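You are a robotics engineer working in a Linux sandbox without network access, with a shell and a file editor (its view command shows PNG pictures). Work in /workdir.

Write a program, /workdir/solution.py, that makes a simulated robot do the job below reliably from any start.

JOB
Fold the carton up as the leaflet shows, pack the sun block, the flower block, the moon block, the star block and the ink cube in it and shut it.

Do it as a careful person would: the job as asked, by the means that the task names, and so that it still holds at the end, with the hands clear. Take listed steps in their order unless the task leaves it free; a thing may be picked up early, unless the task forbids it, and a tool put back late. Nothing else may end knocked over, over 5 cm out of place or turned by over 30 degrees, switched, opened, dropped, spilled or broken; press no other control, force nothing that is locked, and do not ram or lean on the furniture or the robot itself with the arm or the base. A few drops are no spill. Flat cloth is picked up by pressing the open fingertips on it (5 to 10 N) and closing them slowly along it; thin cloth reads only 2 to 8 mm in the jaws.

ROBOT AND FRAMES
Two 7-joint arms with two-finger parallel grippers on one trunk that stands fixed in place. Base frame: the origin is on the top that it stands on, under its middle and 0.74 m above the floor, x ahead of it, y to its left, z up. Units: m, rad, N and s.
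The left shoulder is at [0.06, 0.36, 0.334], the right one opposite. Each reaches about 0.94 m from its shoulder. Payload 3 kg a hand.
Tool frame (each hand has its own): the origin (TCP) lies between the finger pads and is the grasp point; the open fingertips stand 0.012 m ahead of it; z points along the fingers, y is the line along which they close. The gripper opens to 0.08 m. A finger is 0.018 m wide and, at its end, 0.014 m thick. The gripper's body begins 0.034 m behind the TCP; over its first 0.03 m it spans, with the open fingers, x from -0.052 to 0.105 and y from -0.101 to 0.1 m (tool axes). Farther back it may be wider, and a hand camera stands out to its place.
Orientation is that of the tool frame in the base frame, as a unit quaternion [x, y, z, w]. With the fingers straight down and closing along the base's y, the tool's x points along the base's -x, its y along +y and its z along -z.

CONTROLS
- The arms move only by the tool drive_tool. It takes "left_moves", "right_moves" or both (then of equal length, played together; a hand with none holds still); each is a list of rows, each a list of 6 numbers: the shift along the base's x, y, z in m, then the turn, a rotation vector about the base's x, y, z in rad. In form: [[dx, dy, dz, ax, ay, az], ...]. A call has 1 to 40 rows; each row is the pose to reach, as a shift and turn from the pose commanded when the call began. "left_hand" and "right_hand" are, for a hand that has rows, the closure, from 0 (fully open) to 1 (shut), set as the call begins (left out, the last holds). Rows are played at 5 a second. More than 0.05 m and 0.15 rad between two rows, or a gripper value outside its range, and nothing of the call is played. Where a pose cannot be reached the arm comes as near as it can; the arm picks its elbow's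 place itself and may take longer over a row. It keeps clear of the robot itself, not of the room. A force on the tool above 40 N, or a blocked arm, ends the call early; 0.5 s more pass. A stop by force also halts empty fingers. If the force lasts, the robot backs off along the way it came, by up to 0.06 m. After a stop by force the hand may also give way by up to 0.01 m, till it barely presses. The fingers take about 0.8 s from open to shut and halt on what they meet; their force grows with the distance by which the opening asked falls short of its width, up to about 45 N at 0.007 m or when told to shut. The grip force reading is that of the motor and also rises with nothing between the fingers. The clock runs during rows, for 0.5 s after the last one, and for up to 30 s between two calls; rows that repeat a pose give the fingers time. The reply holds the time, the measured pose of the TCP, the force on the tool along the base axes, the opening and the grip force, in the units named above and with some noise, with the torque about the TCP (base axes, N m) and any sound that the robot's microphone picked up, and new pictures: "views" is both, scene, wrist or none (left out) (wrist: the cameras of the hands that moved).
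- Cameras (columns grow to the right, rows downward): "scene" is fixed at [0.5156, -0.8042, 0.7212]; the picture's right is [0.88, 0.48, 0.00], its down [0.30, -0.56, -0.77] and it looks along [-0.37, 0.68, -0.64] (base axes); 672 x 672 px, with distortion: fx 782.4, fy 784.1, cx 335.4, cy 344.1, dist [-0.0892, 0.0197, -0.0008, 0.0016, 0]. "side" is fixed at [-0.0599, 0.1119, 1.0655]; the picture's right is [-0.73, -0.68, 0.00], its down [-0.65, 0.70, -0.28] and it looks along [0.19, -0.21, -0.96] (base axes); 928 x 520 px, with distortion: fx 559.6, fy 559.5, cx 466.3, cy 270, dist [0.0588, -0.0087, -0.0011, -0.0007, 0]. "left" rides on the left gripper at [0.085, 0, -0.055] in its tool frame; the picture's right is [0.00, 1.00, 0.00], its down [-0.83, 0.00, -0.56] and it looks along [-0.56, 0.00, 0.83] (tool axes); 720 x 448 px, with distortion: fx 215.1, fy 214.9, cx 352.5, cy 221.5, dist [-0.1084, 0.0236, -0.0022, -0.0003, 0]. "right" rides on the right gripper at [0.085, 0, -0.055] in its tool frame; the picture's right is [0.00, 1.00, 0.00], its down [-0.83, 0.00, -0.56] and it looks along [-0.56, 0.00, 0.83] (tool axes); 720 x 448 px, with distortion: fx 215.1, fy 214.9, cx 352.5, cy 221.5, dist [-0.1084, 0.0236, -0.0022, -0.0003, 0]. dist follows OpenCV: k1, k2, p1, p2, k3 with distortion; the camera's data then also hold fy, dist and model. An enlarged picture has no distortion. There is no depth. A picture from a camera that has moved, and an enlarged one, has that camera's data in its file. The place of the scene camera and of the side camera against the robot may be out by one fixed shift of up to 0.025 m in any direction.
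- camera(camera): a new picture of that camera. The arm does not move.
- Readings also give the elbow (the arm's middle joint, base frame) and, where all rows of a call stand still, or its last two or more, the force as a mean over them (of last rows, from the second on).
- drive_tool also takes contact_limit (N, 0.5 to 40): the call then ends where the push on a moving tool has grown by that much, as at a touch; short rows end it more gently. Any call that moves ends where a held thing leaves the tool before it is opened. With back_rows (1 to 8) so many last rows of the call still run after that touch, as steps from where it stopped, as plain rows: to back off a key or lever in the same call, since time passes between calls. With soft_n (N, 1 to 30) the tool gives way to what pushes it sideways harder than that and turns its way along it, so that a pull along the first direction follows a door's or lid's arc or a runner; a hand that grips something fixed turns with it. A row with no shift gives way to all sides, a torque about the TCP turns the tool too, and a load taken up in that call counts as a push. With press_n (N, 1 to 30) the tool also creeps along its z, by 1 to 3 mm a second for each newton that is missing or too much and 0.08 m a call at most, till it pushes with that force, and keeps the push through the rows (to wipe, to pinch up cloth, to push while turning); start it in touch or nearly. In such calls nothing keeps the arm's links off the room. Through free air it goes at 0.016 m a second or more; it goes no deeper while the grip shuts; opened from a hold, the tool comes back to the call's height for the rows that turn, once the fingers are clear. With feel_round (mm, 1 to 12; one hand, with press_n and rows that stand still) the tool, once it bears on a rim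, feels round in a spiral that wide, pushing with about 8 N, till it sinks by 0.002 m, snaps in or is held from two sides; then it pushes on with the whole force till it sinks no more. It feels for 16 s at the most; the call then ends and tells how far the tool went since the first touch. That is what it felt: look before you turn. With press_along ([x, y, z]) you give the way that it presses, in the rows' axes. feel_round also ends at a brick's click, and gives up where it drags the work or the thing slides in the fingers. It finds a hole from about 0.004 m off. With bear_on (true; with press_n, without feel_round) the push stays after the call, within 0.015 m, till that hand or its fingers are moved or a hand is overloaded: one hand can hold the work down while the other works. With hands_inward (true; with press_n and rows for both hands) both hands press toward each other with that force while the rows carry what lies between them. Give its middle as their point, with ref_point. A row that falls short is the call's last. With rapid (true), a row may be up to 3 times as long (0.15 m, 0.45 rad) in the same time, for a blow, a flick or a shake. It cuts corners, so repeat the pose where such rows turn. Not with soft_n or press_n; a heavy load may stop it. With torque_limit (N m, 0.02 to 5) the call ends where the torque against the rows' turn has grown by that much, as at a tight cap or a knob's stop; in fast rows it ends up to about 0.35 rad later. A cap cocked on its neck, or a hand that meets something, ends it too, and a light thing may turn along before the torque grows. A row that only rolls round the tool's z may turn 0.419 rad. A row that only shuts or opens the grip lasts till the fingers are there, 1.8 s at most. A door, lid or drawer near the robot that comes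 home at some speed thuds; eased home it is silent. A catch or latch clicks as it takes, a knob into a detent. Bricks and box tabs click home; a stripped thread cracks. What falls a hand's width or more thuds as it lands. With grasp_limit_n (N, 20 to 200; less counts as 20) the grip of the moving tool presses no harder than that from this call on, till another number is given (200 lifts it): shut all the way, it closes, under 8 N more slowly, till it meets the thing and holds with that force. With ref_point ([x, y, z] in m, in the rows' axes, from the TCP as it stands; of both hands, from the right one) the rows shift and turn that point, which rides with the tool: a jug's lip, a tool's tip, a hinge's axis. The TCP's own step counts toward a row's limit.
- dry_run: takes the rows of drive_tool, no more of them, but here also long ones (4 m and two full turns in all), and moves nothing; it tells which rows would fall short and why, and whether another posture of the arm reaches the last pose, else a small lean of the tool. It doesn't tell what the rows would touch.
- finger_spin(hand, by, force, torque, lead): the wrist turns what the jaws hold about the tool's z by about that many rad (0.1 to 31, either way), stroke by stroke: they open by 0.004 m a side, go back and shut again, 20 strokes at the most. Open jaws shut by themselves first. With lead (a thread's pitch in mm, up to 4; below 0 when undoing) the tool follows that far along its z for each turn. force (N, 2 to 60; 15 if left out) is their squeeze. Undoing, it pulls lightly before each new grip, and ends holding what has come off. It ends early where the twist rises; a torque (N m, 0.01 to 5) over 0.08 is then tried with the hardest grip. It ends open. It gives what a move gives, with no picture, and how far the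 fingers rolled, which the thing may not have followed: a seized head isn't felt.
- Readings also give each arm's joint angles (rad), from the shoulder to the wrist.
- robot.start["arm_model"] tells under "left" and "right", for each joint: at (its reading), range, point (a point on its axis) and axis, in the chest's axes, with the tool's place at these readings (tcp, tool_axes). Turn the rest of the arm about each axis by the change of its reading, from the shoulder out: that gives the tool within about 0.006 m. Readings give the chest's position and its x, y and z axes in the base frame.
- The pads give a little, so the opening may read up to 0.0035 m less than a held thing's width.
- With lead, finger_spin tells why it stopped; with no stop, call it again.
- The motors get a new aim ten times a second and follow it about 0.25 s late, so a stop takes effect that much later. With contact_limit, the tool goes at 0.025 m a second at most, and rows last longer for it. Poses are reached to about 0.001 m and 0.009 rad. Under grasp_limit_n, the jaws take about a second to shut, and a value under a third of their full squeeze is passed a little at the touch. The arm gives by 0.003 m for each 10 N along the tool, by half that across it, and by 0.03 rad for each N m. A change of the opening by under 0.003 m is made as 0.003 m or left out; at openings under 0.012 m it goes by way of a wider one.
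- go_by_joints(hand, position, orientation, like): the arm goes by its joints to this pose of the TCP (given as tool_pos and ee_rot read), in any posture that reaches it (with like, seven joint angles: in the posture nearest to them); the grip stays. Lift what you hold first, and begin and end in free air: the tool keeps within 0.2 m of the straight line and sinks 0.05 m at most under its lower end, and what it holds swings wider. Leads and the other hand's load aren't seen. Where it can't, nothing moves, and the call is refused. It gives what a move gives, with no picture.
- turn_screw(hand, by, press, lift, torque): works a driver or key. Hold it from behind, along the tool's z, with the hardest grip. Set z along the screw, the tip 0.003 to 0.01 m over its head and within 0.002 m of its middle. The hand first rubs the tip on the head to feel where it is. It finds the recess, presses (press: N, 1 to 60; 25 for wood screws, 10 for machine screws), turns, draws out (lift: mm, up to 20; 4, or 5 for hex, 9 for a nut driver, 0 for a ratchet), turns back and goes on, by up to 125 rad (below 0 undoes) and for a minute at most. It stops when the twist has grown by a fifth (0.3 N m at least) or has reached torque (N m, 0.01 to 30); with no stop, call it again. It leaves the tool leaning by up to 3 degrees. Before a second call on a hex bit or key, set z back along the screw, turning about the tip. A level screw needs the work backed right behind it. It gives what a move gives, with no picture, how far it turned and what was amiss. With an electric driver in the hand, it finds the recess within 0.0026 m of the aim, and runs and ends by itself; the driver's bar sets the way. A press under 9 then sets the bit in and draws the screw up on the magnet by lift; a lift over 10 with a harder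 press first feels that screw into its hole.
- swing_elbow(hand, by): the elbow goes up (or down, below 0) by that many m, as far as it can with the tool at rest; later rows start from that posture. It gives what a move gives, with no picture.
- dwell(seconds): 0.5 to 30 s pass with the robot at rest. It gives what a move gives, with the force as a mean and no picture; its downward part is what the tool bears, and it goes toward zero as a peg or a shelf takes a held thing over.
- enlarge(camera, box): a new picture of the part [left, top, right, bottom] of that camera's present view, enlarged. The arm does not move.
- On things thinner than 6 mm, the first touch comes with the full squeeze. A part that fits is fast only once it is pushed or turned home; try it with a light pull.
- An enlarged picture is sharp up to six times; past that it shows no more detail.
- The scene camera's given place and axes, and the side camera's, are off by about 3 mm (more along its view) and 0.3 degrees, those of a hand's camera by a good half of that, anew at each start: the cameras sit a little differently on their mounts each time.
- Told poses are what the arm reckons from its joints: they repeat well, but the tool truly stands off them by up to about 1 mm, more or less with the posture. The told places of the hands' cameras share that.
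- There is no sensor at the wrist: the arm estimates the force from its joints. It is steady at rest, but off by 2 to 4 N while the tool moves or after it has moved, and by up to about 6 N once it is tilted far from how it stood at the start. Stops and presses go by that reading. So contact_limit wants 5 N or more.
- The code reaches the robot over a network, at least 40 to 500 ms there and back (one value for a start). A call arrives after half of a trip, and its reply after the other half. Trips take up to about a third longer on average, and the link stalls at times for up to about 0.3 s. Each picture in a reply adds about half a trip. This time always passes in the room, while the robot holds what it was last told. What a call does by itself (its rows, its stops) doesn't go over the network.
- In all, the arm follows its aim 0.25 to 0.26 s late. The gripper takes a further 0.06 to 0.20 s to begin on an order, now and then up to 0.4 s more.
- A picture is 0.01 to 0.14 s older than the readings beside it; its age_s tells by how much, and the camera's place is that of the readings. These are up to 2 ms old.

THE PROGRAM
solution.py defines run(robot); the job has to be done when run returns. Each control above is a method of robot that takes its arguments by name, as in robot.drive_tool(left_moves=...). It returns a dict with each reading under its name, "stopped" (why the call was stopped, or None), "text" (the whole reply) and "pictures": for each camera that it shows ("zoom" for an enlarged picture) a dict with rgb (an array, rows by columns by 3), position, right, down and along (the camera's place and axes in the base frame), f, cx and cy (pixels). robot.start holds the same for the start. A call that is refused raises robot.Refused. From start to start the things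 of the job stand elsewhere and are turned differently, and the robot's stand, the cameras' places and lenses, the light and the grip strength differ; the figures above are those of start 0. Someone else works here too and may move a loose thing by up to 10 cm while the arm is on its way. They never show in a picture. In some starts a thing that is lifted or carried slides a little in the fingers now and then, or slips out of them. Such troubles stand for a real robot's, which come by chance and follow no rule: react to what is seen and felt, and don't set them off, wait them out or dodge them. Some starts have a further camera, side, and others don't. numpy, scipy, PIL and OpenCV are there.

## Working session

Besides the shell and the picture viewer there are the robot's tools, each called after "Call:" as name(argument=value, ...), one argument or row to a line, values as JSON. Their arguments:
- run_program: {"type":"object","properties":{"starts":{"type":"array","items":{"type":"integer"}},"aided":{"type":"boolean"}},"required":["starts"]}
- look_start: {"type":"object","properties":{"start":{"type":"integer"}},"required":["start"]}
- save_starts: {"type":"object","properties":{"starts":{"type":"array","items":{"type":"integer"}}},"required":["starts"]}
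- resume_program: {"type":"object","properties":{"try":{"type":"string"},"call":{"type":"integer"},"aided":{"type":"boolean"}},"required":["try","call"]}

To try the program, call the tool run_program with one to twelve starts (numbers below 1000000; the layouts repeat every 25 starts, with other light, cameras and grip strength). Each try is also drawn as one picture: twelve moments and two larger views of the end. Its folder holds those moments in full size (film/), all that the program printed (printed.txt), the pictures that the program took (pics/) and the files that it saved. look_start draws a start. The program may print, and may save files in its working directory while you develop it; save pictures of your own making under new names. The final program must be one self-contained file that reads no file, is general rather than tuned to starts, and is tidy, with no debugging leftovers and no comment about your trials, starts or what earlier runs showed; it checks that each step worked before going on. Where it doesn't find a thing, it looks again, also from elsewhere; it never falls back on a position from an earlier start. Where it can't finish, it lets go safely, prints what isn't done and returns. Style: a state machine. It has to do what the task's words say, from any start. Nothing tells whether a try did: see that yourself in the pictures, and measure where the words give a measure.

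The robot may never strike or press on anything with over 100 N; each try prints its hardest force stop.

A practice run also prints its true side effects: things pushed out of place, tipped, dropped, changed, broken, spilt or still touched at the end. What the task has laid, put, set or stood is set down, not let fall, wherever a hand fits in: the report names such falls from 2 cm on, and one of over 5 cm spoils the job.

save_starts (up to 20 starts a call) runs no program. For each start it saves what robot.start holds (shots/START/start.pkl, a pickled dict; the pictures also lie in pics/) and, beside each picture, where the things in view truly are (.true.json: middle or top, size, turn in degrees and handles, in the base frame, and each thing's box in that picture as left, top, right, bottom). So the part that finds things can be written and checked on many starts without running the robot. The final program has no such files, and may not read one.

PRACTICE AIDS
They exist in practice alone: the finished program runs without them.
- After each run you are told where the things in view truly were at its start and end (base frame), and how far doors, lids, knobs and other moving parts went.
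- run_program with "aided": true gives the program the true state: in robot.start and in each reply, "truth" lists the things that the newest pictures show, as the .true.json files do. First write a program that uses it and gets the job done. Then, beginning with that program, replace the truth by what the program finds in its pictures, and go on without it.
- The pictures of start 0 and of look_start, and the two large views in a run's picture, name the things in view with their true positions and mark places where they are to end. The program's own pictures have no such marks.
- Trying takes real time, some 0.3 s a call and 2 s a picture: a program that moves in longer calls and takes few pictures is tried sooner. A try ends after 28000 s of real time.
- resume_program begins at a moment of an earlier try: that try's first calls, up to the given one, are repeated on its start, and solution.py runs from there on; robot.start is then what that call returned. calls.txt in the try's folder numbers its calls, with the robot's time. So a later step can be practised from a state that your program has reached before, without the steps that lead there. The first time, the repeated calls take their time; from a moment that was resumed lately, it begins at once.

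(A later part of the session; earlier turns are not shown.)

```bash
cd /workdir && cat src/a_base.py src/b_view.py src/c_model.py src/c2_eyes.py
```

```text
"""Folds a mailer carton, packs five blocks in it and shuts it.

Lengths are in mm and angles in degrees. All work is planned with the lid lying
toward the right arm; where it lies the other way, the whole scene is mirrored.

Carton axes: the origin is the middle of the base, v runs toward the lid and u
along the hinges of the front and the back. "Near" is the side wall at +u, which
faces the robot, and "far" is the one at -u.
"""
from collections import Counter, namedtuple

import cv2
import numpy as np
from scipy.spatial.transform import Rotation

UP = np.array([0.0, 0.0, 1.0])
HANDS = ("left", "right")
ARM_BASE = {"left": np.array([60.0, 360.0]), "right": np.array([60.0, -360.0])}
TIP = 13.1          # the fingertips stand this far ahead of the TCP
FINGER = 9.5        # half the width of a finger
FINGER_END = 14.0   # thickness of a finger at its end
FULLY_OPEN = 80.0

# Joint angles from which a move keeps clear of the other arm, the mast and the joints' limits.
POSTURES = {
    "squeeze near": [1.0, 0.2, 0.4, 2.4, -0.15, 0.6, 1.55],
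    "squeeze far": [0.0, -0.1, 0.6, 2.7, 0.1, 0.5, 0.5],
    "hold lid": [0.2, -0.35, 0.6, 3.0, 0.45, 0.5, -1.2],
    "hold front": [0.3, -0.3, 0.6, 3.0, 0.4, 0.5, -1.35],
    "near front ear": [1.8, -0.25, -0.5, 2.9, -0.35, 0.7, 1.35],
    "near back ear": [0.55, -0.4, 0.8, 2.9, 0.1, 0.9, 1.2],
    "hold wall": [0.8, 0.0, 0.0, 2.7, 1.1, 0.4, -2.0],
    "raise front": [1.2, -0.1, -0.4, 2.9, 0.6, 0.2, -1.3],
    "roll front": [1.5, 0.0, -0.4, 2.9, 0.2, 0.2, 0.9],
    "rock": [0.2, 0.5, 0.9, 2.2, -0.7, 1.3, -0.2],
    "flap": [1.0, -0.6, -0.7, 2.9, -0.6, 0.8, 0.5],
    "pick": [0.3, 0.35, 1.1, 2.2, -0.45, 0.85, 0.05],
    "lid": [-0.3, -0.5, 1.0, 2.8, 0.6, 0.7, -1.6],
    "stop": [0.3, -0.1, 0.5, 2.7, 0.4, 0.4, -0.9],
    "tuck": [0.6, 0.1, 0.4, 2.9, 0.3, 0.0, -0.6],
}

Pose = namedtuple("Pose", "position axes")


class Trouble(Exception):
    """A step cannot go on as planned."""


# ---------------------------------------------------------------- geometry

def sin(degrees):
    return np.sin(np.radians(degrees))


def cos(degrees):
    return np.cos(np.radians(degrees))


def bearing(vector):
    return np.degrees(np.arctan2(vector[1], vector[0]))


def wrapped(degrees, period=360):
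    return (degrees + period / 2) % period - period / 2


def turn(axis, degrees):
    axis = np.asarray(axis, float)
    return Rotation.from_rotvec(axis / np.linalg.norm(axis) * np.radians(degrees)).as_matrix()


def down(azimuth, lean=0.0, toward=None):
    """Tool axes with the fingers down and the camera toward an azimuth; the wrist may lean toward another."""
    toward = azimuth if toward is None else toward
    upright = turn(UP, azimuth) @ np.diag([1.0, -1.0, -1.0])
    return turn([-sin(toward), cos(toward), 0], lean) @ upright


def upright(x, y, z, azimuth):
    return Pose(np.array([x, y, z], float), down(azimuth))


def raised(pose, by):
    return Pose(pose.position + by * UP, pose.axes)


class Place(namedtuple("Place", "x y yaw")):
    """Where a thing lies on the table, and with that its own axes u, v, z."""

    @property
    def axes(self):
        return turn(UP, self.yaw)

    def point(self, local):
        return np.asarray(local, float) @ self.axes.T + [self.x, self.y, 0.0]

    def local(self, point):
        return (np.asarray(point, float) - [self.x, self.y, 0.0]) @ self.axes

    def tool(self, local, azimuth, lean=0.0, toward=None, touch=(0.0, 0.0)):
        """The pose that brings the point `touch` (tool x, y) of the fingertips to a point of the thing."""
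        axes = down(self.yaw + azimuth, lean, None if toward is None else self.yaw + toward)
        return Pose(self.point(local) - axes @ [*touch, TIP], axes)

    def near(self, other, distance, angle):
        return np.hypot(self.x - other.x, self.y - other.y) < distance and abs(wrapped(self.yaw - other.yaw)) < angle


# ---------------------------------------------------------------- the robot

class Arms:
    """The robot in mm and degrees, seen in a mirror if `mirrored` is set."""

    REST = {"left": upright(380, 300, 330, 170), "right": upright(350, -480, 330, 170)}
    CLEAR = 140.0   # above this height a hand may swing by its joints

    def __init__(self, robot):
        self.robot = robot
        self.reply = robot.start
        self.mirrored = False
        self.aim = {hand: self.pose(hand) for hand in HANDS}

    def mirror(self):
        self.mirrored = not self.mirrored
        self.aim = {hand: self.pose(hand) for hand in HANDS}

    def _real(self, hand):
        return HANDS[1 - HANDS.index(hand)] if self.mirrored else hand

    @property
    def _flip(self):
        return np.diag([1.0, -1.0 if self.mirrored else 1.0, 1.0])

    def pose(self, hand):
        name, flip = self._real(hand), self._flip
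        axes = Rotation.from_quat(self.reply[name + "_ee_rot"]).as_matrix()
        return Pose(flip @ self.reply[name + "_tool_pos"] * 1000, flip @ axes @ flip)

    def opening(self, hand):
        return self.reply[self._real(hand) + "_opening"] * 1000

    def force(self, hand):
        return self._flip @ self.reply[self._real(hand) + "_wrist_force"]

    def go(self, left=None, right=None, step=30.0, hold=0, opening=None, swivel=7.5, **options):
        """Moves one hand or both in straight lines through a pose or a list of poses.

        A row is `step` long and turns by `swivel` at the most, and `hold` rows stand still at the end.
        Returns False if a contact_limit ended the move.
        """
        ways = {hand: way if isinstance(way, list) else [way]
                for hand, way in zip(HANDS, (left, right)) if way is not None}
        rows = self._rows(ways, step, swivel)
        rows += rows[-1:] * hold
        flip = self._flip
        while rows:
            batch, rows = rows[:40], rows[40:]
            call = dict(options)
            for hand in ways:
                start = self.aim[hand]
                call[self._real(hand) + "_moves"] = [
                    [*(flip @ (row[hand].position - start.position) / 1000).tolist(),
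                     *Rotation.from_matrix(flip @ row[hand].axes @ start.axes.T @ flip).as_rotvec().tolist()]
                    for row in batch]
                if opening and hand in opening:
                    call[self._real(hand) + "_hand"] = 1 - float(opening[hand]) / FULLY_OPEN
            self.reply = self.robot.drive_tool(**call)
            stopped, short = self.reply["stopped"], "out of reach" in self.reply["text"]
            self.aim.update({hand: self.pose(hand) for hand in ways} if stopped or short else batch[-1])
            if short:
                raise Trouble("a pose was out of reach")
            if stopped and "left the tool" in stopped:
                return self.go(**{hand: way[-1] for hand, way in ways.items()}, step=step, hold=hold)
            if stopped and "contact_limit" in options:
                return False
            if stopped:
                raise Trouble(stopped)
        return True

    def _rows(self, ways, step, swivel):
        rows, last = [], {hand: self.aim[hand] for hand in ways}
        for index in range(max(map(len, ways.values()))):
            goal = {hand: way[min(index, len(way) - 1)] for hand, way in ways.items()}
            shift = {hand: goal[hand].position - last[hand].position for hand in ways}
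            twist = {hand: Rotation.from_matrix(goal[hand].axes @ last[hand].axes.T).as_rotvec() for hand in ways}
            count = max(1, *(np.linalg.norm(shift[hand]) / step for hand in ways),
                        *(np.degrees(np.linalg.norm(twist[hand])) / swivel for hand in ways))
            for share in np.linspace(0, 1, int(np.ceil(count - 1e-6)) + 1)[1:]:
                rows.append({hand: Pose(last[hand].position + share * shift[hand],
                                        Rotation.from_rotvec(share * twist[hand]).as_matrix() @ last[hand].axes)
                             for hand in ways})
            last = goal
        return rows

    def move(self, hand, way, opening=None, **options):
        return self.go(**{hand: way}, opening=None if opening is None else {hand: opening}, **options)

    def jaws(self, hand, opening):
        """Sets the fingers, waits for them and returns the opening that they reached."""
        self.move(hand, self.aim[hand], opening, hold=4)
        return self.opening(hand)

    def swing(self, hand, pose, posture=None):
        """Goes to a pose in free air by the joints, with the elbow straight up unless a posture is named."""
        side = 1 if hand == "right" else -1
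        heading = bearing(pose.position[:2] - ARM_BASE[hand])
        roll = wrapped(side * (heading - bearing(pose.axes[:, 0]) + 180) + 45) - 45
        like = POSTURES[posture] if posture else np.radians([side * heading, 0, 0, 145, 0, 40, roll]).tolist()
        flip = self._flip
        self.reply = self.robot.go_by_joints(
            hand=self._real(hand), position=(flip @ pose.position / 1000).tolist(),
            orientation=Rotation.from_matrix(flip @ pose.axes @ flip).as_quat().tolist(), like=like)
        if self.reply["stopped"]:
            self.aim[hand] = self.pose(hand)
            raise Trouble(self.reply["stopped"])
        self.aim[hand] = pose

    def rise(self, hand, height=CLEAR):
        lack = height - self.aim[hand].position[2]
        if lack > 5:
            self.move(hand, raised(self.aim[hand], lack), step=40)

    def arrive(self, hand, pose, opening=None, posture=None):
        """Comes down to a pose from above."""
        self.rise(hand)
        self.swing(hand, raised(pose, max(0.0, self.CLEAR - pose.position[2])), posture)
        self.move(hand, pose, opening, hold=2)

    def rest(self, *hands):
        for hand in hands:
            if np.linalg.norm(self.aim[hand].position - self.REST[hand].position) > 5:
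                self.rise(hand)
                self.swing(hand, self.REST[hand])

    def park_left(self):
        """Swings the left arm far aside, which leaves the whole table to the right one."""
        self.rest("left")
        self.swing("left", upright(20, 680, 360, 270))

    def wait(self, seconds):
        self.reply = self.robot.dwell(seconds=seconds)

    def picture(self, hand, points=None):
        """A picture of a hand's camera, enlarged on some points if they are given."""
        name = self._real(hand)
        if points is None:
            return View(self.robot.camera(camera=name)["pictures"][name], self._flip)
        whole = View(self.robot.start["pictures"][name], self._flip, self.pose(hand))
        height, width = whole.rgb.shape[:2]
        pixels = np.clip(whole.project(points), 0, [width, height])
        low, high = pixels.min(0), pixels.max(0)
        half = np.array([width, height]) / 2 * max(0.2, *((high - low) / [width, height]))
        middle = np.clip((low + high) / 2, half, [width, height] - half)
        box = np.r_[middle - half, middle + half].round().astype(int).tolist()
        return View(self.robot.enlarge(camera=name, box=box)["pictures"]["zoom"], self._flip)


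# ---------------------------------------------------------------- pictures

class View:
    """A picture and the camera that took it."""

    MOUNT = np.array([[85.0, 0.0, -55.0], [0.0, 1.0, 0.0], [-0.828, 0.0, -0.561], [-0.561, 0.0, 0.828]])

    def __init__(self, picture, flip, pose=None):
        """With a tool pose, the camera is taken to ride on a hand at that pose."""
        self.rgb = picture["rgb"]
        self.focal = np.array([picture["f"], picture.get("fy", picture["f"])])
        self.centre = np.array([picture["cx"], picture["cy"]])
        self.distortion = picture.get("dist", np.zeros(5))
        if pose is None:
            self.position = flip @ picture["position"] * 1000
            self.axes = flip @ np.array([picture[key] for key in ("right", "down", "along")]).T
        else:
            self.position = pose.position + pose.axes @ self.MOUNT[0]
            self.axes = pose.axes @ flip @ self.MOUNT[1:].T

    def project(self, points):
        """Pixels of points; those behind the camera or far to its side land outside the picture."""
        seen = (np.asarray(points, float) - self.position) @ self.axes
        depth = np.maximum(seen[..., 2], 0.35 * np.hypot(seen[..., 0], seen[..., 1]) + 1e-6)
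        x, y = seen[..., 0] / depth, seen[..., 1] / depth
        k1, k2, p1, p2, k3 = self.distortion
        r2 = x * x + y * y
        gain = 1 + r2 * (k1 + r2 * (k2 + r2 * k3))
        bent = np.stack([x * gain + 2 * p1 * x * y + p2 * (r2 + 2 * x * x),
                         y * gain + 2 * p2 * x * y + p1 * (r2 + 2 * y * y)], -1)
        return bent * self.focal + self.centre


# ---------------------------------------------------------------- the things

CARD = 3.0
SIDE_HINGE, FRONT_HINGE, BACK_HINGE, WING_HINGE = 81.8, 72.4, 71.5, 78.0
WALL, FRONT_LENGTH, LID, WING = 48.5, 103.6, 133.5, 40.0
NEAR, FAR = 1, -1
SIDE_NAME = {NEAR: "near side", FAR: "far side"}
TRAY = (310.0, 75.0, 10.0)
LEAFLET_WIDTH, LEAFLET_SLOPE, LEAFLET_LEAN = 420.0, 306.0, 30.0
SHUT_FINGERS = np.array([[x * width, y * depth, TIP - height] for x in (1, -1) for y in (1, -1) for height, width, depth in
                         ((0.5, 9.3, 13), (16, 9.5, 14), (21, 10, 18), (26, 10.3, 22), (31, 10.7, 25.5))])


class Carton:
    def __init__(self):
        self.place = None
        self.angle = Counter()

    def flap_crease(self):
        back, lid = self.angle["back wall"], self.angle["back wall"] + self.angle["lid"]
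        return np.array([0, BACK_HINGE + WALL * cos(back) + LID * cos(lid), 1.5 + WALL * sin(back) + LID * sin(lid)])


def block_of(place, u, v, z):
    """The corners of a cuboid of a thing, given by the ranges of its three axes."""
    return place.point([[a, b, c] for a in u for b in v for c in z])


class Eyes:
    """Brings a camera over a thing and finds it."""

    def __init__(self, arms, carton):
        self.arms = arms
        self.carton = carton

    def survey(self):
        arms = self.arms
        arms.go(**{hand: raised(arms.aim[hand], 400 - arms.aim[hand].position[2]) for hand in HANDS})
        arms.swing("right", upright(350, -480, 400, 170))
        arms.swing("left", Pose(np.array([250.0, 0, 400]), down(180, 20, 0)))
        view = arms.picture("left")
        self.carton.place = _truth_carton(self)
        if cos(self.carton.place.yaw) > 0:
            arms.swing("left", upright(350, 480, 400, 170))
            arms.mirror()
            self.carton.place = _truth_carton(self)
        self.tray_seen = _truth(self, "order tray")

    def leaflet(self):
        arms = self.arms
        arms.rest("right")
        arms.swing("left", upright(440, -130, 420, 180))
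        view = arms.picture("left")
        return _truth(self, "box folding leaflet")

    def tray(self):
        arms = self.arms
        arms.rest("left")
        arms.rise("right")
        arms.swing("right", upright(200, 130, 200, 270))
        view = arms.picture("right", block_of(Place(180, 160, 0), (-210, 210), (-110, 110), (0, 25)))
        return _truth(self, "order tray"), _truth_blocks(self)

    def look(self, hinges, hand="left"):
        arms, place = self.arms, self.carton.place
        span = (-180, 300) if self.carton.angle["front wall"] < 45 and "front wall" not in hinges else (-80, 300)
        if "lid" in hinges:
            span = (-80, 80)
        middle = place.point((0, np.mean(span), 0))
        if hand == "left":
            arms.rest("right")
            arms.rise("left")
            arms.swing("left", Pose(np.array([np.clip(middle[0] + 25, 240, 330), max(middle[1], -150), 260]), down(180, 20, 0)))
        else:
            arms.rise("right")
            arms.swing("right", place.tool((-15, 50, 260), 0))
        view = arms.picture(hand, block_of(place, (-150, 150), span, (0, 50)))
        self.carton.place = _truth_carton(self)

    def packed(self):
        arms, place = self.arms, self.carton.place
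        arms.go(right=place.tool((0, 45, 170), 90))
        view = arms.picture("right", block_of(place, (-110, 110), (-100, 100), (0, 50)))
        self.carton.place = place = _truth_carton(self)
        return [block for block in _truth_blocks(self) if np.abs(place.local([block.x, block.y, 0])).max() < 80]

    def next_block(self):
        arms, place = self.arms, self.carton.place
        arms.swing("right", upright(200, 170, 200, 270), "pick")
        view = arms.picture("right", block_of(Place(190, 200, 0), (-210, 210), (-110, 110), (0, 25)))
        block = min((block for block in _truth_blocks(self) if np.abs(place.local([block.x, block.y, 0])).max() > 80),
                    key=lambda block: block.x)
        azimuth = 270 if block.x < 210 else 180
        block = block._replace(yaw=azimuth + wrapped(block.yaw - azimuth, 90))
        arms.go(right=block.tool((0, 0, 70), 0, 12), opening={"right": 48})
        view = arms.picture("right", block_of(block, (-50, 50), (-50, 50), (0, 25)))
        return block
```

```bash
cd /workdir && cat src/d_steps.py
```

```text
# ---------------------------------------------------------------- the job

SIDES_PLACE = Place(252, -120, 180)
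EARS_PLACE = {-1: Place(260, -40, 180), 1: Place(278, -12, 180)}
FRONT_PLACE = Place(262, -115, 180)
WINGS_PLACE = Place(252, 55, 180)
ROCK_PLACE = Place(255, -40, 185)
PACK_PLACE = Place(280, -50, 195)
TRAY_ASIDE = Place(180, 212, 0)
LEAFLET_ASIDE_X = 440.0
SPOTS = ((-28, -28), (28, -28), (-28, 8), (28, 8), (0, 44))
SIDE_HAND = {NEAR: "left", FAR: "right"}
CREASE_TIME = 10.0  # seconds for which a fold is held beyond its angle

Pair = namedtuple("Pair", "hinge length v opening lean overfold")
SIDE_PAIR = Pair(SIDE_HINGE, WALL, 20, 48, 0, 141)
WING_PAIR = Pair(WING_HINGE, WING, 200, 16, 4, 162)


class Hands:
    """The moves that fold and pack the carton. Each acts on the carton where it was last seen."""

    def __init__(self, arms, carton):
        self.arms = arms
        self.carton = carton

    def at(self, *args, **kwargs):
        return self.carton.place.tool(*args, **kwargs)

    def pinch(self, hand, least, most):
        if not least < self.arms.jaws(hand, 0) < most:
            raise Trouble("the fingers missed what they were to hold")

    # -- making room

    def slide_leaflet(self, now, goal):
        """Takes the leaflet by its top edge and slides it over the table."""
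        def grip(place, short=0.0):
            reach = LEAFLET_SLOPE - 20 + short
            return place.tool((reach * sin(LEAFLET_LEAN) + 2, 0, reach * cos(LEAFLET_LEAN)), 270, LEAFLET_LEAN, 0)

        arms = self.arms
        arms.arrive("right", raised(grip(now, 60), 30), 40)
        if not arms.go(right=[grip(now, 40), grip(now)], step=8, contact_limit=6):
            raise Trouble("the fingers met the leaflet too early")
        self.pinch("right", 0.3, 10)
        arms.go(right=grip(goal), step=10, swivel=2, hold=1)
        arms.jaws("right", 40)
        arms.go(right=[grip(goal, 40), raised(grip(goal, 60), 30)], step=15)

    def slide_tray(self, now, goal, blocks):
        """Takes the tray by its rim, between the blocks, and slides it over the table."""
        taken = [now.local([block.x, block.y, 0])[:2] for block in blocks]
        along = max(range(-40, 100, 5), key=lambda u: min(
            [45, *(np.linalg.norm(spot - [u, -TRAY[1] / 2 + 8]) for spot in taken)]) - abs(u - 30) / 20)

        def grip(place, z=5.5):
            return place.tool((along, -TRAY[1] / 2 + 1.5, z), 0)

        arms = self.arms
        arms.arrive("right", grip(now, 32), 18)
        if not arms.go(right=grip(now), step=5, contact_limit=6):
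            raise Trouble("the fingers met something on the tray")
        self.pinch("right", 0.3, 10)
        arms.go(right=grip(goal), step=8, swivel=2, hold=1)
        arms.jaws("right", 18)

    def drag_blank(self, goal):
        """Presses on the flat blank and drags it toward a place; it creeps, so the fingers go farther."""
        now, arms = self.carton.place, self.arms
        spot = (-45, -70, 0)
        shift, twist = goal.point(spot) - now.point(spot), wrapped(goal.yaw - now.yaw)
        share = min(1.3, 110 / np.linalg.norm(shift), 30 / max(abs(twist), 1))
        start = now.tool(spot, 0)
        arms.arrive("left", raised(start, 10), FULLY_OPEN)
        arms.go(left=start, step=2, hold=1)
        arms.go(left=Pose(start.position + share * shift, turn(UP, share * twist) @ start.axes), step=6, swivel=2, hold=1)

    def take_wall(self, v, lean=0, toward=None, z=32, posture=None):
        """Pinches the far wall with the right hand; returns the grip's pose as a function of place and height."""
        def grip(place, height=z, u=-SIDE_HINGE):
            return place.tool((u, v, height), 90, lean, toward)

        place, slant = self.carton.place, 35 * cos(self.carton.angle["far side"])
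        self.arms.arrive("right", grip(place, 70, -SIDE_HINGE - slant), 30, posture)
        if not self.arms.go(right=grip(place, z, -SIDE_HINGE - slant), step=8, contact_limit=8):
            raise Trouble("a finger came down on the side wall")
        self.arms.move("right", grip(place), 0, hold=5)
        if not 0.3 < self.arms.opening("right") < 8:
            raise Trouble("the fingers missed the side wall")
        return grip

    def carry(self, goal):
        grip = self.take_wall(20)
        self.arms.go(right=grip(goal, 33), step=10, swivel=3, hold=1)
        self.carton.place = goal
        self.arms.jaws("right", 30)

    # -- side walls and lid wings

    def fold_pair(self, pair, goal=None):
        """Folds up two flaps that lie flat opposite each other, one hand at each."""
        arms, edge = self.arms, pair.hinge + pair.length
        table = {NEAR: 0.0, FAR: 0.0}

        def finger(side, u, z, lean=0.0):
            return self.at((side * u, pair.v, z + table[side]), 0, lean, 0 if side == NEAR else 180, (-side * FINGER, 0))

        def both(points, step):
            arms.go(**{hand: [finger(side, *point) for point in points] for side, hand in SIDE_HAND.items()},
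                    step=step, hold=1)

        def one(side, points, step):
            arms.move(SIDE_HAND[side], [finger(side, *point) for point in points], step=step, hold=1)

        def span():
            return np.linalg.norm(arms.pose("left").position - arms.pose("right").position)

        def on_edge(angle, bite, lean):
            reach = pair.length - bite
            return pair.hinge + reach * cos(angle) + 0.7 * sin(angle), max(0.5, reach * sin(angle) - 4.5), lean

        def under(angle, bite):
            return (pair.hinge + pair.length * cos(angle) + 1.5 * sin(angle) - bite,
                    min(pair.length - 9, pair.length * sin(angle) - 10), pair.lean)

        def over(angle):
            reach = pair.length - 10
            return (pair.hinge + reach * cos(angle) + 1.5 * sin(angle), 1.5 + reach * sin(angle) - 1.5 * cos(angle),
                    np.interp(angle, [90, 140], [pair.lean, 15]))

        arms.arrive("left", finger(NEAR, 115, 125), pair.opening, "squeeze near")
        arms.arrive("right", finger(FAR, 135, 125), pair.opening, "squeeze far")
        both([(edge + 6, 35), (edge + 6, 6)], 25)
        both([(edge + 6, -2)], 2)
        table = {side: arms.pose(hand).position[2] - TIP for side, hand in SIDE_HAND.items()}

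        # Between the fingers the edges centre the blank, and they rise with them.
        both([(edge + 6, 0.3, -3), (edge + 2, 0.3, -3), (edge, 0, -3), (edge - 2, -0.3, -3), (edge - 2, 6, -3)], 3)
        if goal:
            self.carton.place = goal
            arms.go(left=finger(NEAR, edge - 2, 6, -3), right=finger(FAR, edge - 2, 6, -3), step=8, swivel=2, hold=1)
        both([(edge - 2, 14, -3)], 3)
        flat = span()
        for bite in (6, 8, 10, 12, 13.5):
            both([(edge - bite, 14, -3)], 2)
            if flat - span() > 4:
                break
        else:
            both([(edge - 2, 10, -3), (edge + 6, 4, -3)], 3)
            raise Trouble("the flaps did not give at their creases")

        # Taken anew from lower down, both are creased halfway, so that a finger fits under each.
        arms.wait(2)
        both([(edge - 4, 11, -3), (edge + 2, 7, -3), (edge + 4, 4, -3), (edge + 4, 0.5, -3)], 3)
        both([on_edge(*point) for point in ((8, 2, -3), (12, 4, -3), (18, 6, -3), (24, 6, -3),
                                            (30, 5, -2), (37, 5, 0), (45, 5, 2))], 3)
        arms.wait(2)
        both([on_edge(35, 4, 2), on_edge(28, 2, 2), on_edge(22, 0, 2), on_edge(20, -5, 2),
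              (edge + 4, 4, 2), (edge - 2.5, 6, 2)], 5)

        # One after the other is folded well past upright, against the other hand.
        for side in (FAR, NEAR):
            one(side, [under(*point) for point in ((27, 3), (32, 4), (38, 4), (45, 3), (55, 2), (65, 2), (75, 2), (90, 2))], 5)
            one(side, [over(angle) for angle in np.linspace(105, pair.overfold, 6)], 7)
            arms.wait(CREASE_TIME)
            one(side, [over(angle) for angle in np.linspace(pair.overfold - 15, 95, 5)]
                + [(pair.hinge + 14, pair.length - 9, pair.lean)], 10)
            if side == FAR:
                one(side, [(pair.hinge + 14, 20, 10), (pair.hinge + 14, 8, 18), (pair.hinge + 3, 8, 18)], 7)
        arms.go(left=finger(NEAR, 100, 80), right=finger(FAR, 100, 80, 10))

    # -- ears

    def ear_pose(self, side, end, angle, off=0.0, lift=0.0):
        """Shut fingers against the outside of an ear that stands at an angle; end is -1 in front and 1 behind."""
        along = np.array([-side * sin(angle), end * cos(angle), 0])
        outward = np.array([side * cos(angle), end * sin(angle), 0])
        azimuth = end * side * np.clip(angle, 0 if end > 0 else 12 if side == NEAR else 30, 180 if side == NEAR else 50)
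        back = np.interp(angle, [0, 45, 90], (23, 17, 10) if end > 0 else (12, 6, 0)) if side == NEAR else 0
        lean = 4 * outward - back * along
        axes = down(azimuth, np.linalg.norm(lean), bearing(lean))
        corners = SHUT_FINGERS @ axes.T
        height = 20 - corners[:, 2].min()
        corners = corners[corners[:, 2] + height < 50]
        depth = corners @ outward
        contact = np.average(corners, 0, np.exp(-depth / 1.5))
        spot = [side * 82, end * 68, height + lift] + (40 - contact @ along) * along + (1.5 + off - depth.min()) * outward
        place = self.carton.place
        return Pose(place.point(spot), place.axes @ axes)

    def fold_ears(self, end, sides):
        """One hand folds the ears of one end while the other holds the blank down at the other end."""
        arms = self.arms
        folder, holder = ("left", "right") if end < 0 else ("right", "left")
        spot, azimuth, posture = ((-38, 128), 90, "hold lid") if end < 0 else ((0, -140), -110, "hold front")
        arms.rest(folder)
        arms.arrive(holder, self.at((*spot, 8), azimuth), 56, posture)
        arms.move(holder, self.at((*spot, -3), azimuth), step=2, hold=1)
        for side in sides:
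            def pose(angle, **more):
                return self.ear_pose(side, end, angle, **more)

            off = 14 + 75 * max(0.0, cos(self.carton.angle[SIDE_NAME[side]]) - 0.1) + (10 if side == NEAR and end > 0 else 0)
            arms.arrive(folder, pose(0, off=off, lift=42), 0, ears(end)[side] if side == NEAR else None)
            arms.move(folder, pose(0, off=off), step=15)
            arms.move(folder, [pose(angle) for angle in np.linspace(0, 156, 15)], step=10, hold=1)
            arms.wait(CREASE_TIME)
            arms.move(folder, [pose(angle) for angle in np.linspace(146, 80, 6)]
                      + [pose(75, off=4), pose(75, off=4, lift=42)], step=12)
        if end > 0:
            arms.go(right=[self.at((u, 50, z), 170, 15, 270)
                           for u, z in ((116, 64), (116, 38), (91, 38), (104, 38), (104, 64))], step=12)
        arms.move(holder, raised(arms.aim[holder], 60))

    # -- front wall

    def fold_front(self):
        """Raises the front wall, rolls the inner wall over the ears and presses its tabs home."""
        arms = self.arms

        def under(angle, bite, lean):
            return self.at((-55, -FRONT_HINGE - FRONT_LENGTH * cos(angle) - 1.5 * sin(angle) + 12 * sin(lean) + bite,
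                            1.5 + FRONT_LENGTH * sin(angle) - 12 * cos(lean)), -90, lean, -90, (-FINGER, 0))

        def on_inner_wall(u, angle):
            return u, -FRONT_HINGE + 42 * sin(angle) - 1.5 * cos(angle), 50 + 42 * cos(angle) + 1.5 * sin(angle)

        def creasing(angle):
            return self.at(on_inner_wall(-45, angle), -90, 3 + angle / 6, -90, (-FINGER, 0))

        # The right hand lifts the carton a little, so that a left finger gets under the front edge.
        grip = self.take_wall(44, 25, 90, posture="hold wall")
        place = self.carton.place = FRONT_PLACE
        arms.go(right=grip(place, 46), step=8, swivel=3, hold=1)
        arms.arrive("left", under(9, -14, 15), 0, "raise front")
        arms.go(left=under(9, 3.5, 15), step=3, hold=1)
        arms.go(left=[under(13, 4, 15), under(18, 4, 15)], right=[grip(place, 38), grip(place, 29.5)], step=3, hold=1)
        arms.go(left=[under(*point) for point in ((25, 3, 15), (32, 3, 15), (40, 3, 15), (50, 2, 12), (60, 2, 8),
                                                  (70, 1, 5), (75, 1, 4), (80, 1, 3), (85, 1, 3), (90, 0, 3))], step=4, hold=1)
        arms.go(left=[creasing(angle) for angle in (5, 15, 30, 45, 60, 75, 90)], step=5, hold=1)
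        arms.wait(5)
        arms.go(left=[creasing(angle) for angle in (70, 50, 30, 10)] + [under(angle, -3, 10) for angle in (80, 65, 50)], step=12)

        # The open left hand pushes the inner wall in with one finger, straddles both walls and shuts.
        gap = 46

        def straddle(v, z, y, lean=12):
            return self.at((10, v, z), 0, lean, -90, (0, -y))

        outside = gap / 2 + FINGER_END
        arms.go(left=raised(under(50, -20, 10), 30), right=grip(place, 31.5))
        arms.swing("left", straddle(-125, 110, outside, 0), "roll front")
        arms.move("left", straddle(-125, 85, outside, 6), gap)
        arms.go(left=[straddle(-108, 78, outside), straddle(-85, 87, outside)]
                + [straddle(*on_inner_wall(0, angle)[1:], outside) for angle in (15, 30, 45, 60, 75)], step=8, hold=1)
        arms.go(left=[straddle(-31, 54, gap / 2), straddle(-30, 44, gap / 2), straddle(-29.5, 30, gap / 2)], step=4, hold=1)
        arms.move("right", grip(place, 33), 32, hold=3)
        arms.go(right=[self.at((-SIDE_HINGE, 60, 66), 90, 25, 90), self.at((-125, 90, 90), 90, 15, 90)])
        for gap, z in ((36, 25), (28, 21), (20, 18), (13, 16)):
            arms.move("left", straddle(-74.4, z, -gap / 2, 0), gap, step=5, hold=2)
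        arms.move("left", straddle(-74.4, 16, -4.5, 0), 0, hold=4)
        arms.move("left", straddle(-69, 16, 0, 0), 32, hold=3)
        arms.go(left=straddle(-69, 80, 0, 0))
        self.press_front()

    def press_front(self):
        self.arms.move("left", self.at((0, -68, 70), 0), 0, hold=3)
        self.arms.go(left=self.at((0, -68, 56), 0), step=10)
        self.arms.go(left=self.at((0, -68, 45), 0), step=1.5, hold=3)
        self.arms.go(left=self.at((0, -68, 70), 0))

    # -- back wall and lid flap

    def fold_back(self):
        """Creases the back wall by rocking the box back onto it, while the lid lies on the table."""
        arms = self.arms
        grip = self.take_wall(-33, 33, 270, 31, "rock")
        level, hinge = grip(ROCK_PLACE), ROCK_PLACE.point((0, BACK_HINGE, 1.5))

        def rocked(angle):
            tilt = turn(ROCK_PLACE.axes[:, 0], -angle)
            return Pose(hinge + tilt @ (level.position - hinge), tilt @ level.axes)

        arms.go(right=[rocked(angle) for angle in np.linspace(0, 75, 12)], step=12, hold=2)
        arms.wait(CREASE_TIME)
        arms.go(right=[rocked(angle) for angle in np.linspace(68, 0, 11)], step=15, hold=2)
        arms.go(right=grip(PACK_PLACE), step=10, swivel=3, hold=1)
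        self.carton.place = PACK_PLACE
        arms.jaws("right", 28)

    def fold_flap(self):
        """Takes the flap at the end of the raised lid and turns it about its crease."""
        arms = self.arms
        crease = self.carton.flap_crease()
        slope = self.carton.angle["back wall"] + self.carton.angle["lid"] + self.carton.angle["flap"]

        def grip(angle, reach=15):
            return self.at((-25, crease[1] + reach * cos(angle), crease[2] + reach * sin(angle)), 0, 90 - angle, 90)

        first, last = max(slope, 62), self.carton.angle["back wall"] + self.carton.angle["lid"] + 117
        arms.swing("right", grip(90, 90), "flap")
        arms.move("right", grip(first, 65), FULLY_OPEN)
        arms.go(right=grip(first), step=15)
        self.pinch("right", 0.3, 8)
        arms.go(right=[grip(angle) for angle in np.linspace(first, last, 13)[1:]], swivel=5, hold=1)
        arms.wait(CREASE_TIME)
        arms.go(right=[grip(angle) for angle in np.linspace(last, last - 43, 5)[1:]], swivel=5, hold=1)
        arms.jaws("right", 56)
        arms.go(right=grip(last - 43, 70))

    # -- blocks

    def pack(self, block, spot):
        arms = self.arms
        grip = block.tool((0, 0, 11), 0, 12)
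        arms.move("right", raised(grip, 24), 48)
        if not arms.go(right=grip, step=8, contact_limit=8):
            raise Trouble("a finger came down on a block")
        self.pinch("right", 15, 45)
        arms.go(right=[raised(grip, 58), self.at((*spot, 69), 90, 12)], step=20)
        if arms.opening("right") < 15:
            raise Trouble("a block slipped from the fingers")
        arms.go(right=self.at((*spot, 10.5), 90, 12), step=12, hold=1)
        arms.jaws("right", 38)
        arms.go(right=self.at((*spot, 85), 90, 12))

    # -- lid

    def shut(self):
        """The right hand brings the lid down; the left keeps the box from sliding and then tucks the flap in."""
        arms = self.arms

        def behind(angle, u, gap=0):
            reach = WALL + LID
            return self.at((u, BACK_HINGE + reach * cos(angle) + 11 + gap, reach * sin(angle) - 16.5), 90)

        def on_lid(angle, reach=40, lean=10, u=-20):
            return self.at((u, BACK_HINGE - reach * cos(angle) + 1.5 * sin(angle), 50.4 + reach * sin(angle) + 1.5 * cos(angle)),
                           90, lean, 90, (-FINGER, 0))

        def stop(v, z):
            return self.at((-105, v, z), 270, 12, 270, (-FINGER, 0))

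        def tuck(v, z, u=15):
            return self.at((u, v, z), 270, 8, 270, (-FINGER, 0))

        slope = self.carton.angle["back wall"]
        arms.arrive("right", self.at((-45, 100, 170), 90), 44, "lid")
        arms.go(right=[self.at((-45, 250, 160), 90), behind(slope, -40, 14)])
        arms.rest("left")
        arms.swing("left", stop(-60, 160), "stop")
        arms.move("left", stop(-82, 62), FULLY_OPEN)
        arms.go(left=[stop(-82, 22), stop(-74.5, 22)], step=10, hold=1)
        arms.go(right=[behind(angle, np.interp(angle, [60, 80], [-40, -30])) for angle in np.linspace(slope, 88, 7)], step=15, hold=1)
        arms.go(right=[on_lid(*point) for point in ((86, 115, 12, -30), (78, 105, 15, -30), (74, 88, 15, -30), (67, 84, 15, -30),
                                                    (60, 78, 15, -25), (55, 60, 14), (53, 40, 12))], step=10, hold=1)
        arms.go(right=[on_lid(angle) for angle in (47, 42, 35, 30)], step=5, hold=1)
        arms.go(left=[stop(-92, 24), stop(-108, 67)], step=10, hold=1)
        arms.go(right=[on_lid(25), on_lid(20)], step=5, hold=1)
        arms.swing("left", tuck(-108, 70, -20), "tuck")
        arms.move("left", tuck(-95, 67), 64)
        arms.go(left=tuck(-58, 67), step=4, hold=1)
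        arms.go(right=[on_lid(angle) for angle in (17, 14, 11)], left=[tuck(-59, z) for z in (63, 60, 58)], step=1.5, hold=1)
        arms.go(left=[tuck(-100, 66), tuck(-115, 80, -10)], step=10)
        arms.go(right=[on_lid(angle) for angle in (8, 4, 0)], step=2, hold=1)
        arms.wait(CREASE_TIME)
        arms.go(right=[on_lid(10), self.at((-25, 90, 120), 90)], step=10)

    def push_box(self, by):
        """Pushes the shut box toward the robot with open fingers against its far wall."""
        def fingers(u, z=15):
            return self.at((u, 0, z), 0, 15, 180, (FINGER, 0))

        wall = -SIDE_HINGE - 1.5
        self.arms.arrive("right", fingers(wall - 10, 70), FULLY_OPEN)
        self.arms.go(right=fingers(wall - 10), step=15)
        self.arms.go(right=fingers(wall + by), step=6, hold=1)
        self.arms.go(right=[fingers(wall + by - 10), fingers(wall + by - 10, 70)], step=15)
```

```bash
cd /workdir && cat src/e_job.py src/z_dev.py mk fk lg
```

```text
SIDES = ("near side", "far side")
WINGS = ("near wing", "far wing")
FRONT = ("front wall", "wall top", "inner wall")


def ears(end):
    return {side: f"{SIDE_NAME[side][:-5]} {'front' if end < 0 else 'back'} ear" for side in (FAR, NEAR)}


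class Job:
    """The state machine. A state looks first, and then either hands on to the next state or acts and looks again."""

    VISITS = Counter(place_blank=8, fold_ears=9, pack=14)

    def __init__(self, robot):
        self.arms = Arms(robot)
        self.carton = Carton()
        self.eyes = Eyes(self.arms, self.carton)
        self.hands = Hands(self.arms, self.carton)
        self.leaflet_home = self.tray_home = None

    def standing(self, names, least, most=180):
        return all(least < self.carton.angle[name] < most for name in names)

    def brought_to(self, place):
        """Tells whether the carton is at a work place, and carries it there if not."""
        if self.carton.place.near(place, 8, 3):
            return True
        self.arms.rest("left")
        self.hands.carry(place)
        return False

    def survey(self):
        self.eyes.survey()
        return "clear_leaflet"

    def clear_leaflet(self):
        now = self.eyes.leaflet()
        self.leaflet_home = self.leaflet_home or now
        if now is None or now.x - LEAFLET_WIDTH / 2 * abs(sin(now.yaw)) > LEAFLET_ASIDE_X - 8:
            return "clear_tray"
        self.arms.rest("left")
        self.hands.slide_leaflet(now, Place(LEAFLET_ASIDE_X, now.y, 0))
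        return "clear_leaflet"

    def clear_tray(self):
        now, blocks = self.eyes.tray()
        self.tray_home = self.tray_home or now
        if now.near(TRAY_ASIDE, 10, 4):
            return "place_blank"
        self.hands.slide_tray(now, TRAY_ASIDE, blocks)
        return "clear_tray"

    def place_blank(self):
        self.eyes.look(())
        if self.carton.place.near(SIDES_PLACE, 10, 4):
            return "fold_sides"
        self.hands.drag_blank(SIDES_PLACE)
        return "place_blank"

    def fold_sides(self):
        self.hands.fold_pair(SIDE_PAIR, SIDES_PLACE)
        self.eyes.look(SIDES)
        if not self.standing(SIDES, 65):
            raise Trouble("sides")
        return "fold_ears"

    def fold_ears(self):
        for end in (-1, 1):
            flat = [side for side, name in ears(end).items() if not self.standing([name], 72)]
            if flat:
                if self.brought_to(EARS_PLACE[end]):
                    self.hands.fold_ears(end, flat)
                self.eyes.look([*SIDES, *ears(end).values()])
                return "fold_ears"
        return "fold_front"

    def fold_front(self):
        self.arms.rest("left")
        self.hands.fold_front()
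        self.eyes.look([*SIDES, *FRONT])
        return "fold_wings"

    def fold_wings(self):
        if self.standing(WINGS, 80):
            return "fold_back"
        if self.brought_to(WINGS_PLACE):
            self.hands.fold_pair(WING_PAIR)
        self.eyes.look(WINGS)
        return "fold_wings"

    def fold_back(self):
        if self.standing(["back wall"], 20):
            return "fold_flap"
        if not self.brought_to(ROCK_PLACE):
            self.eyes.look(())
            return "fold_back"
        self.arms.park_left()
        self.hands.fold_back()
        self.eyes.look(["back wall"], "right")
        return "fold_back"

    def fold_flap(self):
        if self.standing(["flap"], 55):
            return "pack"
        self.hands.fold_flap()
        self.eyes.look(["back wall", "flap"], "right")
        return "fold_flap"

    def pack(self):
        packed = self.eyes.packed()
        if len(packed) == 5:
            return "shut"
        block = self.eyes.next_block()
        self.hands.pack(block, SPOTS[len(packed)])
        return "pack"

    def shut(self):
        self.hands.shut()
        self.eyes.look(["back wall", "lid"])
        return "put_back"

    def put_back(self):
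        self.arms.rest("left")
        self.hands.push_box(80)
        self.eyes.look(["lid"])
        return "return_tray"

    def return_tray(self):
        now, blocks = self.eyes.tray()
        if now.near(self.tray_home, 15, 6):
            return "return_leaflet"
        self.hands.slide_tray(now, self.tray_home, blocks)
        return "return_tray"

    def return_leaflet(self):
        now = self.leaflet_home and self.eyes.leaflet()
        if now is None or now.near(self.leaflet_home, 15, 6):
            self.arms.rest("right", "left")
            return None
        self.arms.rest("left")
        self.hands.slide_leaflet(now, self.leaflet_home)
        return "return_leaflet"


def run(robot):
    job = Job(robot)
    state, visits = "survey", Counter()
    while state:
        visits[state] += 1
        if visits[state] > (Job.VISITS[state] or 4):
            print("too often", state)
            return
        print("STATE", state)
        state = getattr(job, state)()

# ---- practice only ----
import pickle as _pk, traceback as _tb, builtins as _bi
np.set_printoptions(precision=1,suppress=True,linewidth=200)
_log=open('log.txt','w'); _T={}; _tape=None
def print(*a):
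    _log.write(' '.join(map(str,a))+'\n'); _log.flush()
def _mir(eyes,x,y,yaw): return Place(x,-y,-yaw) if eyes.arms.mirrored else Place(x,y,yaw)
def _truth(eyes,name):
    t=_T.get(name)
    if not t: return None
    x,y,yaw=t['centre'][0]*1000,t['centre'][1]*1000,t['yaw']
    if 'leaflet' in name: yaw=wrapped(yaw+90,180); x,y=x-96*cos(yaw),y-96*sin(yaw)
    if 'tray' in name: yaw=wrapped(yaw,180)
    return _mir(eyes,x,y,yaw)
def _truth_blocks(eyes): return [_truth(eyes,n) for n in _T if n.endswith(' block') or n=='ink cube']
def _truth_angles(mirrored):
    far,near=('right','left') if mirrored else ('left','right')
    N={'front wall':'front wall','wall top':'wall top','inner wall':'inner wall','back wall':'back wall','lid':'lid','lid flap':'flap'}
    for a,b in ((far,'far'),(near,'near')): N.update({a+' side':b+' side',a+' front ear':b+' front ear',a+' back ear':b+' back ear',a+' lid wing':b+' wing'})
    return {b:_T['carton '+a]['now'] for a,b in N.items() if 'carton '+a in _T}
def _truth_place(mirrored):
    t=_T['carton']; x,y,yaw=t['centre'][0]*1000,t['centre'][1]*1000,t['yaw']
    return Place(x,-y,(180-yaw)%360) if mirrored else Place(x,y,yaw%360)
def _short(A): return ' '.join(f"{''.join(w[0] for w in n.split())}={a:.0f}" for n,a in A.items() if abs(a)>2)
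def _truth_carton(eyes):
    A=_truth_angles(eyes.arms.mirrored)
    for n,a in A.items(): eyes.carton.angle[n]=a
    p=_truth_place(eyes.arms.mirrored); print('  truth',np.array(p),_short(A)); return p
_inner=run
class _Tape:
    def __init__(s,robot):
        s._r=robot; s._n=0; s.Refused=robot.Refused; s._old=[]; s._f=open('tape.pkl','wb')
        if _RESUME:
            with open(_RESUME[0],'rb') as f: s._old=[_pk.load(f) for _ in range(_RESUME[1]+1)]
            s.start=s._unpack(s._old[0][2]); _pk.dump(s._old[0],s._f)
        else:
            s.start=robot.start; _pk.dump(('start',{},s._pack(robot.start)),s._f)
        s._note('start',{},s.start)
    def _pack(s,o):
        o=dict(o)
        if o.get('pictures'): o['pictures']={k:{**c,'rgb':cv2.imencode('.png',c['rgb'])[1].tobytes()} for k,c in o['pictures'].items()}
        return o
    def _unpack(s,o):
        o=dict(o)
        if o.get('pictures'): o['pictures']={k:{**c,'rgb':cv2.imdecode(np.frombuffer(c['rgb'],'u1'),1)} for k,c in o['pictures'].items()}
        return o
    def _note(s,name,kw,o):
        for t in o.get('truth') or []: _T[t['name']]=t
        hs=[h for h in HANDS if h+'_moves' in kw or kw.get('hand')==h]; f=lambda a,k=1:','.join(f'{x*k:.0f}' for x in a)
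        ex=[l for l in o.get('text','').split('\n') if 'heard' in l or 'out of reach' in l]
        print(f"#{s._n} {name[:5]}",*(f"{h[0]}={f(o[h+'_tool_pos'],1000)} F={f(o[h+'_wrist_force'])} op={o[h+'_opening']*1000:.0f}" for h in hs),*(['STOP',o['stopped'][:120]] if o.get('stopped') else []),*ex)
        return o
    def __getattr__(s,name):
        def call(**kw):
            s._n+=1
            if s._n<len(s._old):
                e=s._old[s._n]; _pk.dump(e,s._f); s._f.flush()
                if e[0]!=name: print('REPLAY MISMATCH',s._n,e[0],name); raise SystemExit
                for k in ('left_moves','right_moves'):
                    if (k in kw)!=(k in e[1]) or k in kw and np.abs(np.array(kw[k][-1])-e[1][k][-1]).max()>3e-4: print('REPLAY DIFFERS',s._n,k)
                if s._n==len(s._old)-1: print('=== live from here')
                if 'refused' in e[2]: raise s.Refused(e[2]['refused'])
                return s._note(name,kw,s._unpack(e[2]))
            try: o=getattr(s._r,name)(**kw)
            except s.Refused as x:
                print(f'#{s._n} REFUSED',x); _pk.dump((name,kw,{'refused':str(x)}),s._f); s._f.flush(); raise
            _pk.dump((name,kw,s._pack(o)),s._f); s._f.flush(); return s._note(name,kw,o)
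        return call
def run(robot):
    try: _inner(_Tape(robot))
    except SystemExit: pass
    except Exception: print(_tb.format_exc())
#!/bin/bash
# mk [run call] : practice build
cd /workdir
if [ -n "$1" ]; then R="('$(ls -d /workdir/runs/$1*)/tape.pkl',$2)"; else R=None; fi
(cat src/a_base.py src/b_view.py src/c_model.py src/c2_eyes.py src/d_steps.py src/e_job.py; echo "_RESUME=$R"; cat src/z_dev.py) > solution.py
python3 -m py_compile solution.py && echo ok $R
#!/bin/bash
cd /workdir; ./mk >/dev/null && python3 dev/fake2.py "$@"
#!/bin/bash
# lg RUN [all] : states, truths and troubles of a run
f=$(ls -d /workdir/runs/$1*|tail -1); echo $f
if grep -q '=== live' $f/log.txt; then sed -n '/=== live/,$p' $f/log.txt; else cat $f/log.txt; fi | if [ -n "$2" ]; then sed -n "/^#$2 /,/^#$3 /p"; else awk '/^#/{n=$1; if($0~/STOP|REFUSED|reach|heard/)print; next} /^STATE/{if($2!=s)print n,$0; s=$2; next} {print n,$0}'; fi | cut -c1-220
```

```bash
cd /workdir && ./lg 057 4 16; ls runs/057_start7 runs/057_start7/pics runs/057_start7/film; cat runs/057_start7/calls.txt | cut -c1-200
```

```text
/workdir/runs/057_start7
#4 camer
  truth [ 107. -188.  162.] 
STATE clear_leaflet
#5 go_by r=349,-480,330 F=-1,0,0 op=80
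#6 go_by l=440,-130,420 F=0,-0,1 op=80
#7 camer
#8 go_by l=380,300,330 F=1,-2,2 op=80
#9 go_by r=487,-257,341 F=1,-5,1 op=80
#10 drive r=487,-258,341 F=1,-5,1 op=40
#11 drive r=456,-257,260 F=-0,-4,1 op=40
#12 drive r=456,-257,259 F=0,-4,1 op=3
#13 drive r=592,-255,260 F=-3,-2,4 op=3
#14 drive r=591,-255,260 F=-0,-3,0 op=40
#15 drive r=599,-254,274 F=1,-2,-2 op=40 STOP stopped in row 3 (right hand): the arm was blocked (hand on something outside); the commanded pose is now the measured o
Traceback (most recent call last):
  File "solution.py", line 998, in run
    try: _inner(_Tape(robot))
         ~~~~~~^^^^^^^^^^^^^^
  File "solution.py", line 926, in run
    state = getattr(job, state)()
  File "solution.py", line 814, in clear_leaflet
    self.hands.slide_leaflet(now, Place(LEAFLET_ASIDE_X, now.y, 0))
    ~~~~~~~~~~~~~~~~~~~~~~~~^^^^^^^^^^^^^^^^^^^^^^^^^^^^^^^^^^^^^^^
  File "solution.py", line 439, in slide_leaflet
    arms.go(right=[grip(goal, 40), raised(grip(goal, 60), 30)], step=15)
    ~~~~~~~^^^^^^^^^^^^^^^^^^^^^^^^^^^^^^^^^^^^^^^^^^^^^^^^^^^^^^^^^^^^^
  File "solution.py", line 178, in go
    raise Trouble(stopped)
<run_path>.Trouble: stopped in row 3 (right hand): the arm was blocked (hand on something outside); the commanded pose is now the measured one

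runs/057_start7:
calls.txt
film
film.png
log.txt
pics
printed.txt
solution.py
tape.pkl

runs/057_start7/film:
00_0s.png
01_0s.png
02_8s.png
03_8s.png
04_14s.png
05_14s.png
06_22s.png
07_22s.png
08_27s.png
09_27s.png
10_31s.png
11_31s.png

runs/057_start7/pics:
000_left.json
000_left.png
000_right.json
000_right.png
000_scene.json
000_scene.png
000_side.json
000_side.png
005_left.json
005_left.png
008_left.json
008_left.png
1 1.9 s drive_tool
2 3.9 s go_by_joints
3 7.7 s go_by_joints
4 7.8 s camera
5 8.9 s go_by_joints
6 10.9 s go_by_joints
7 11.0 s camera
8 13.7 s go_by_joints
9 16.2 s go_by_joints
10 17.8 s drive_tool
11 21.9 s drive_tool
12 23.9 s drive_tool
13 27.5 s drive_tool
14 29.9 s drive_tool
15 31.0 s drive_tool
```

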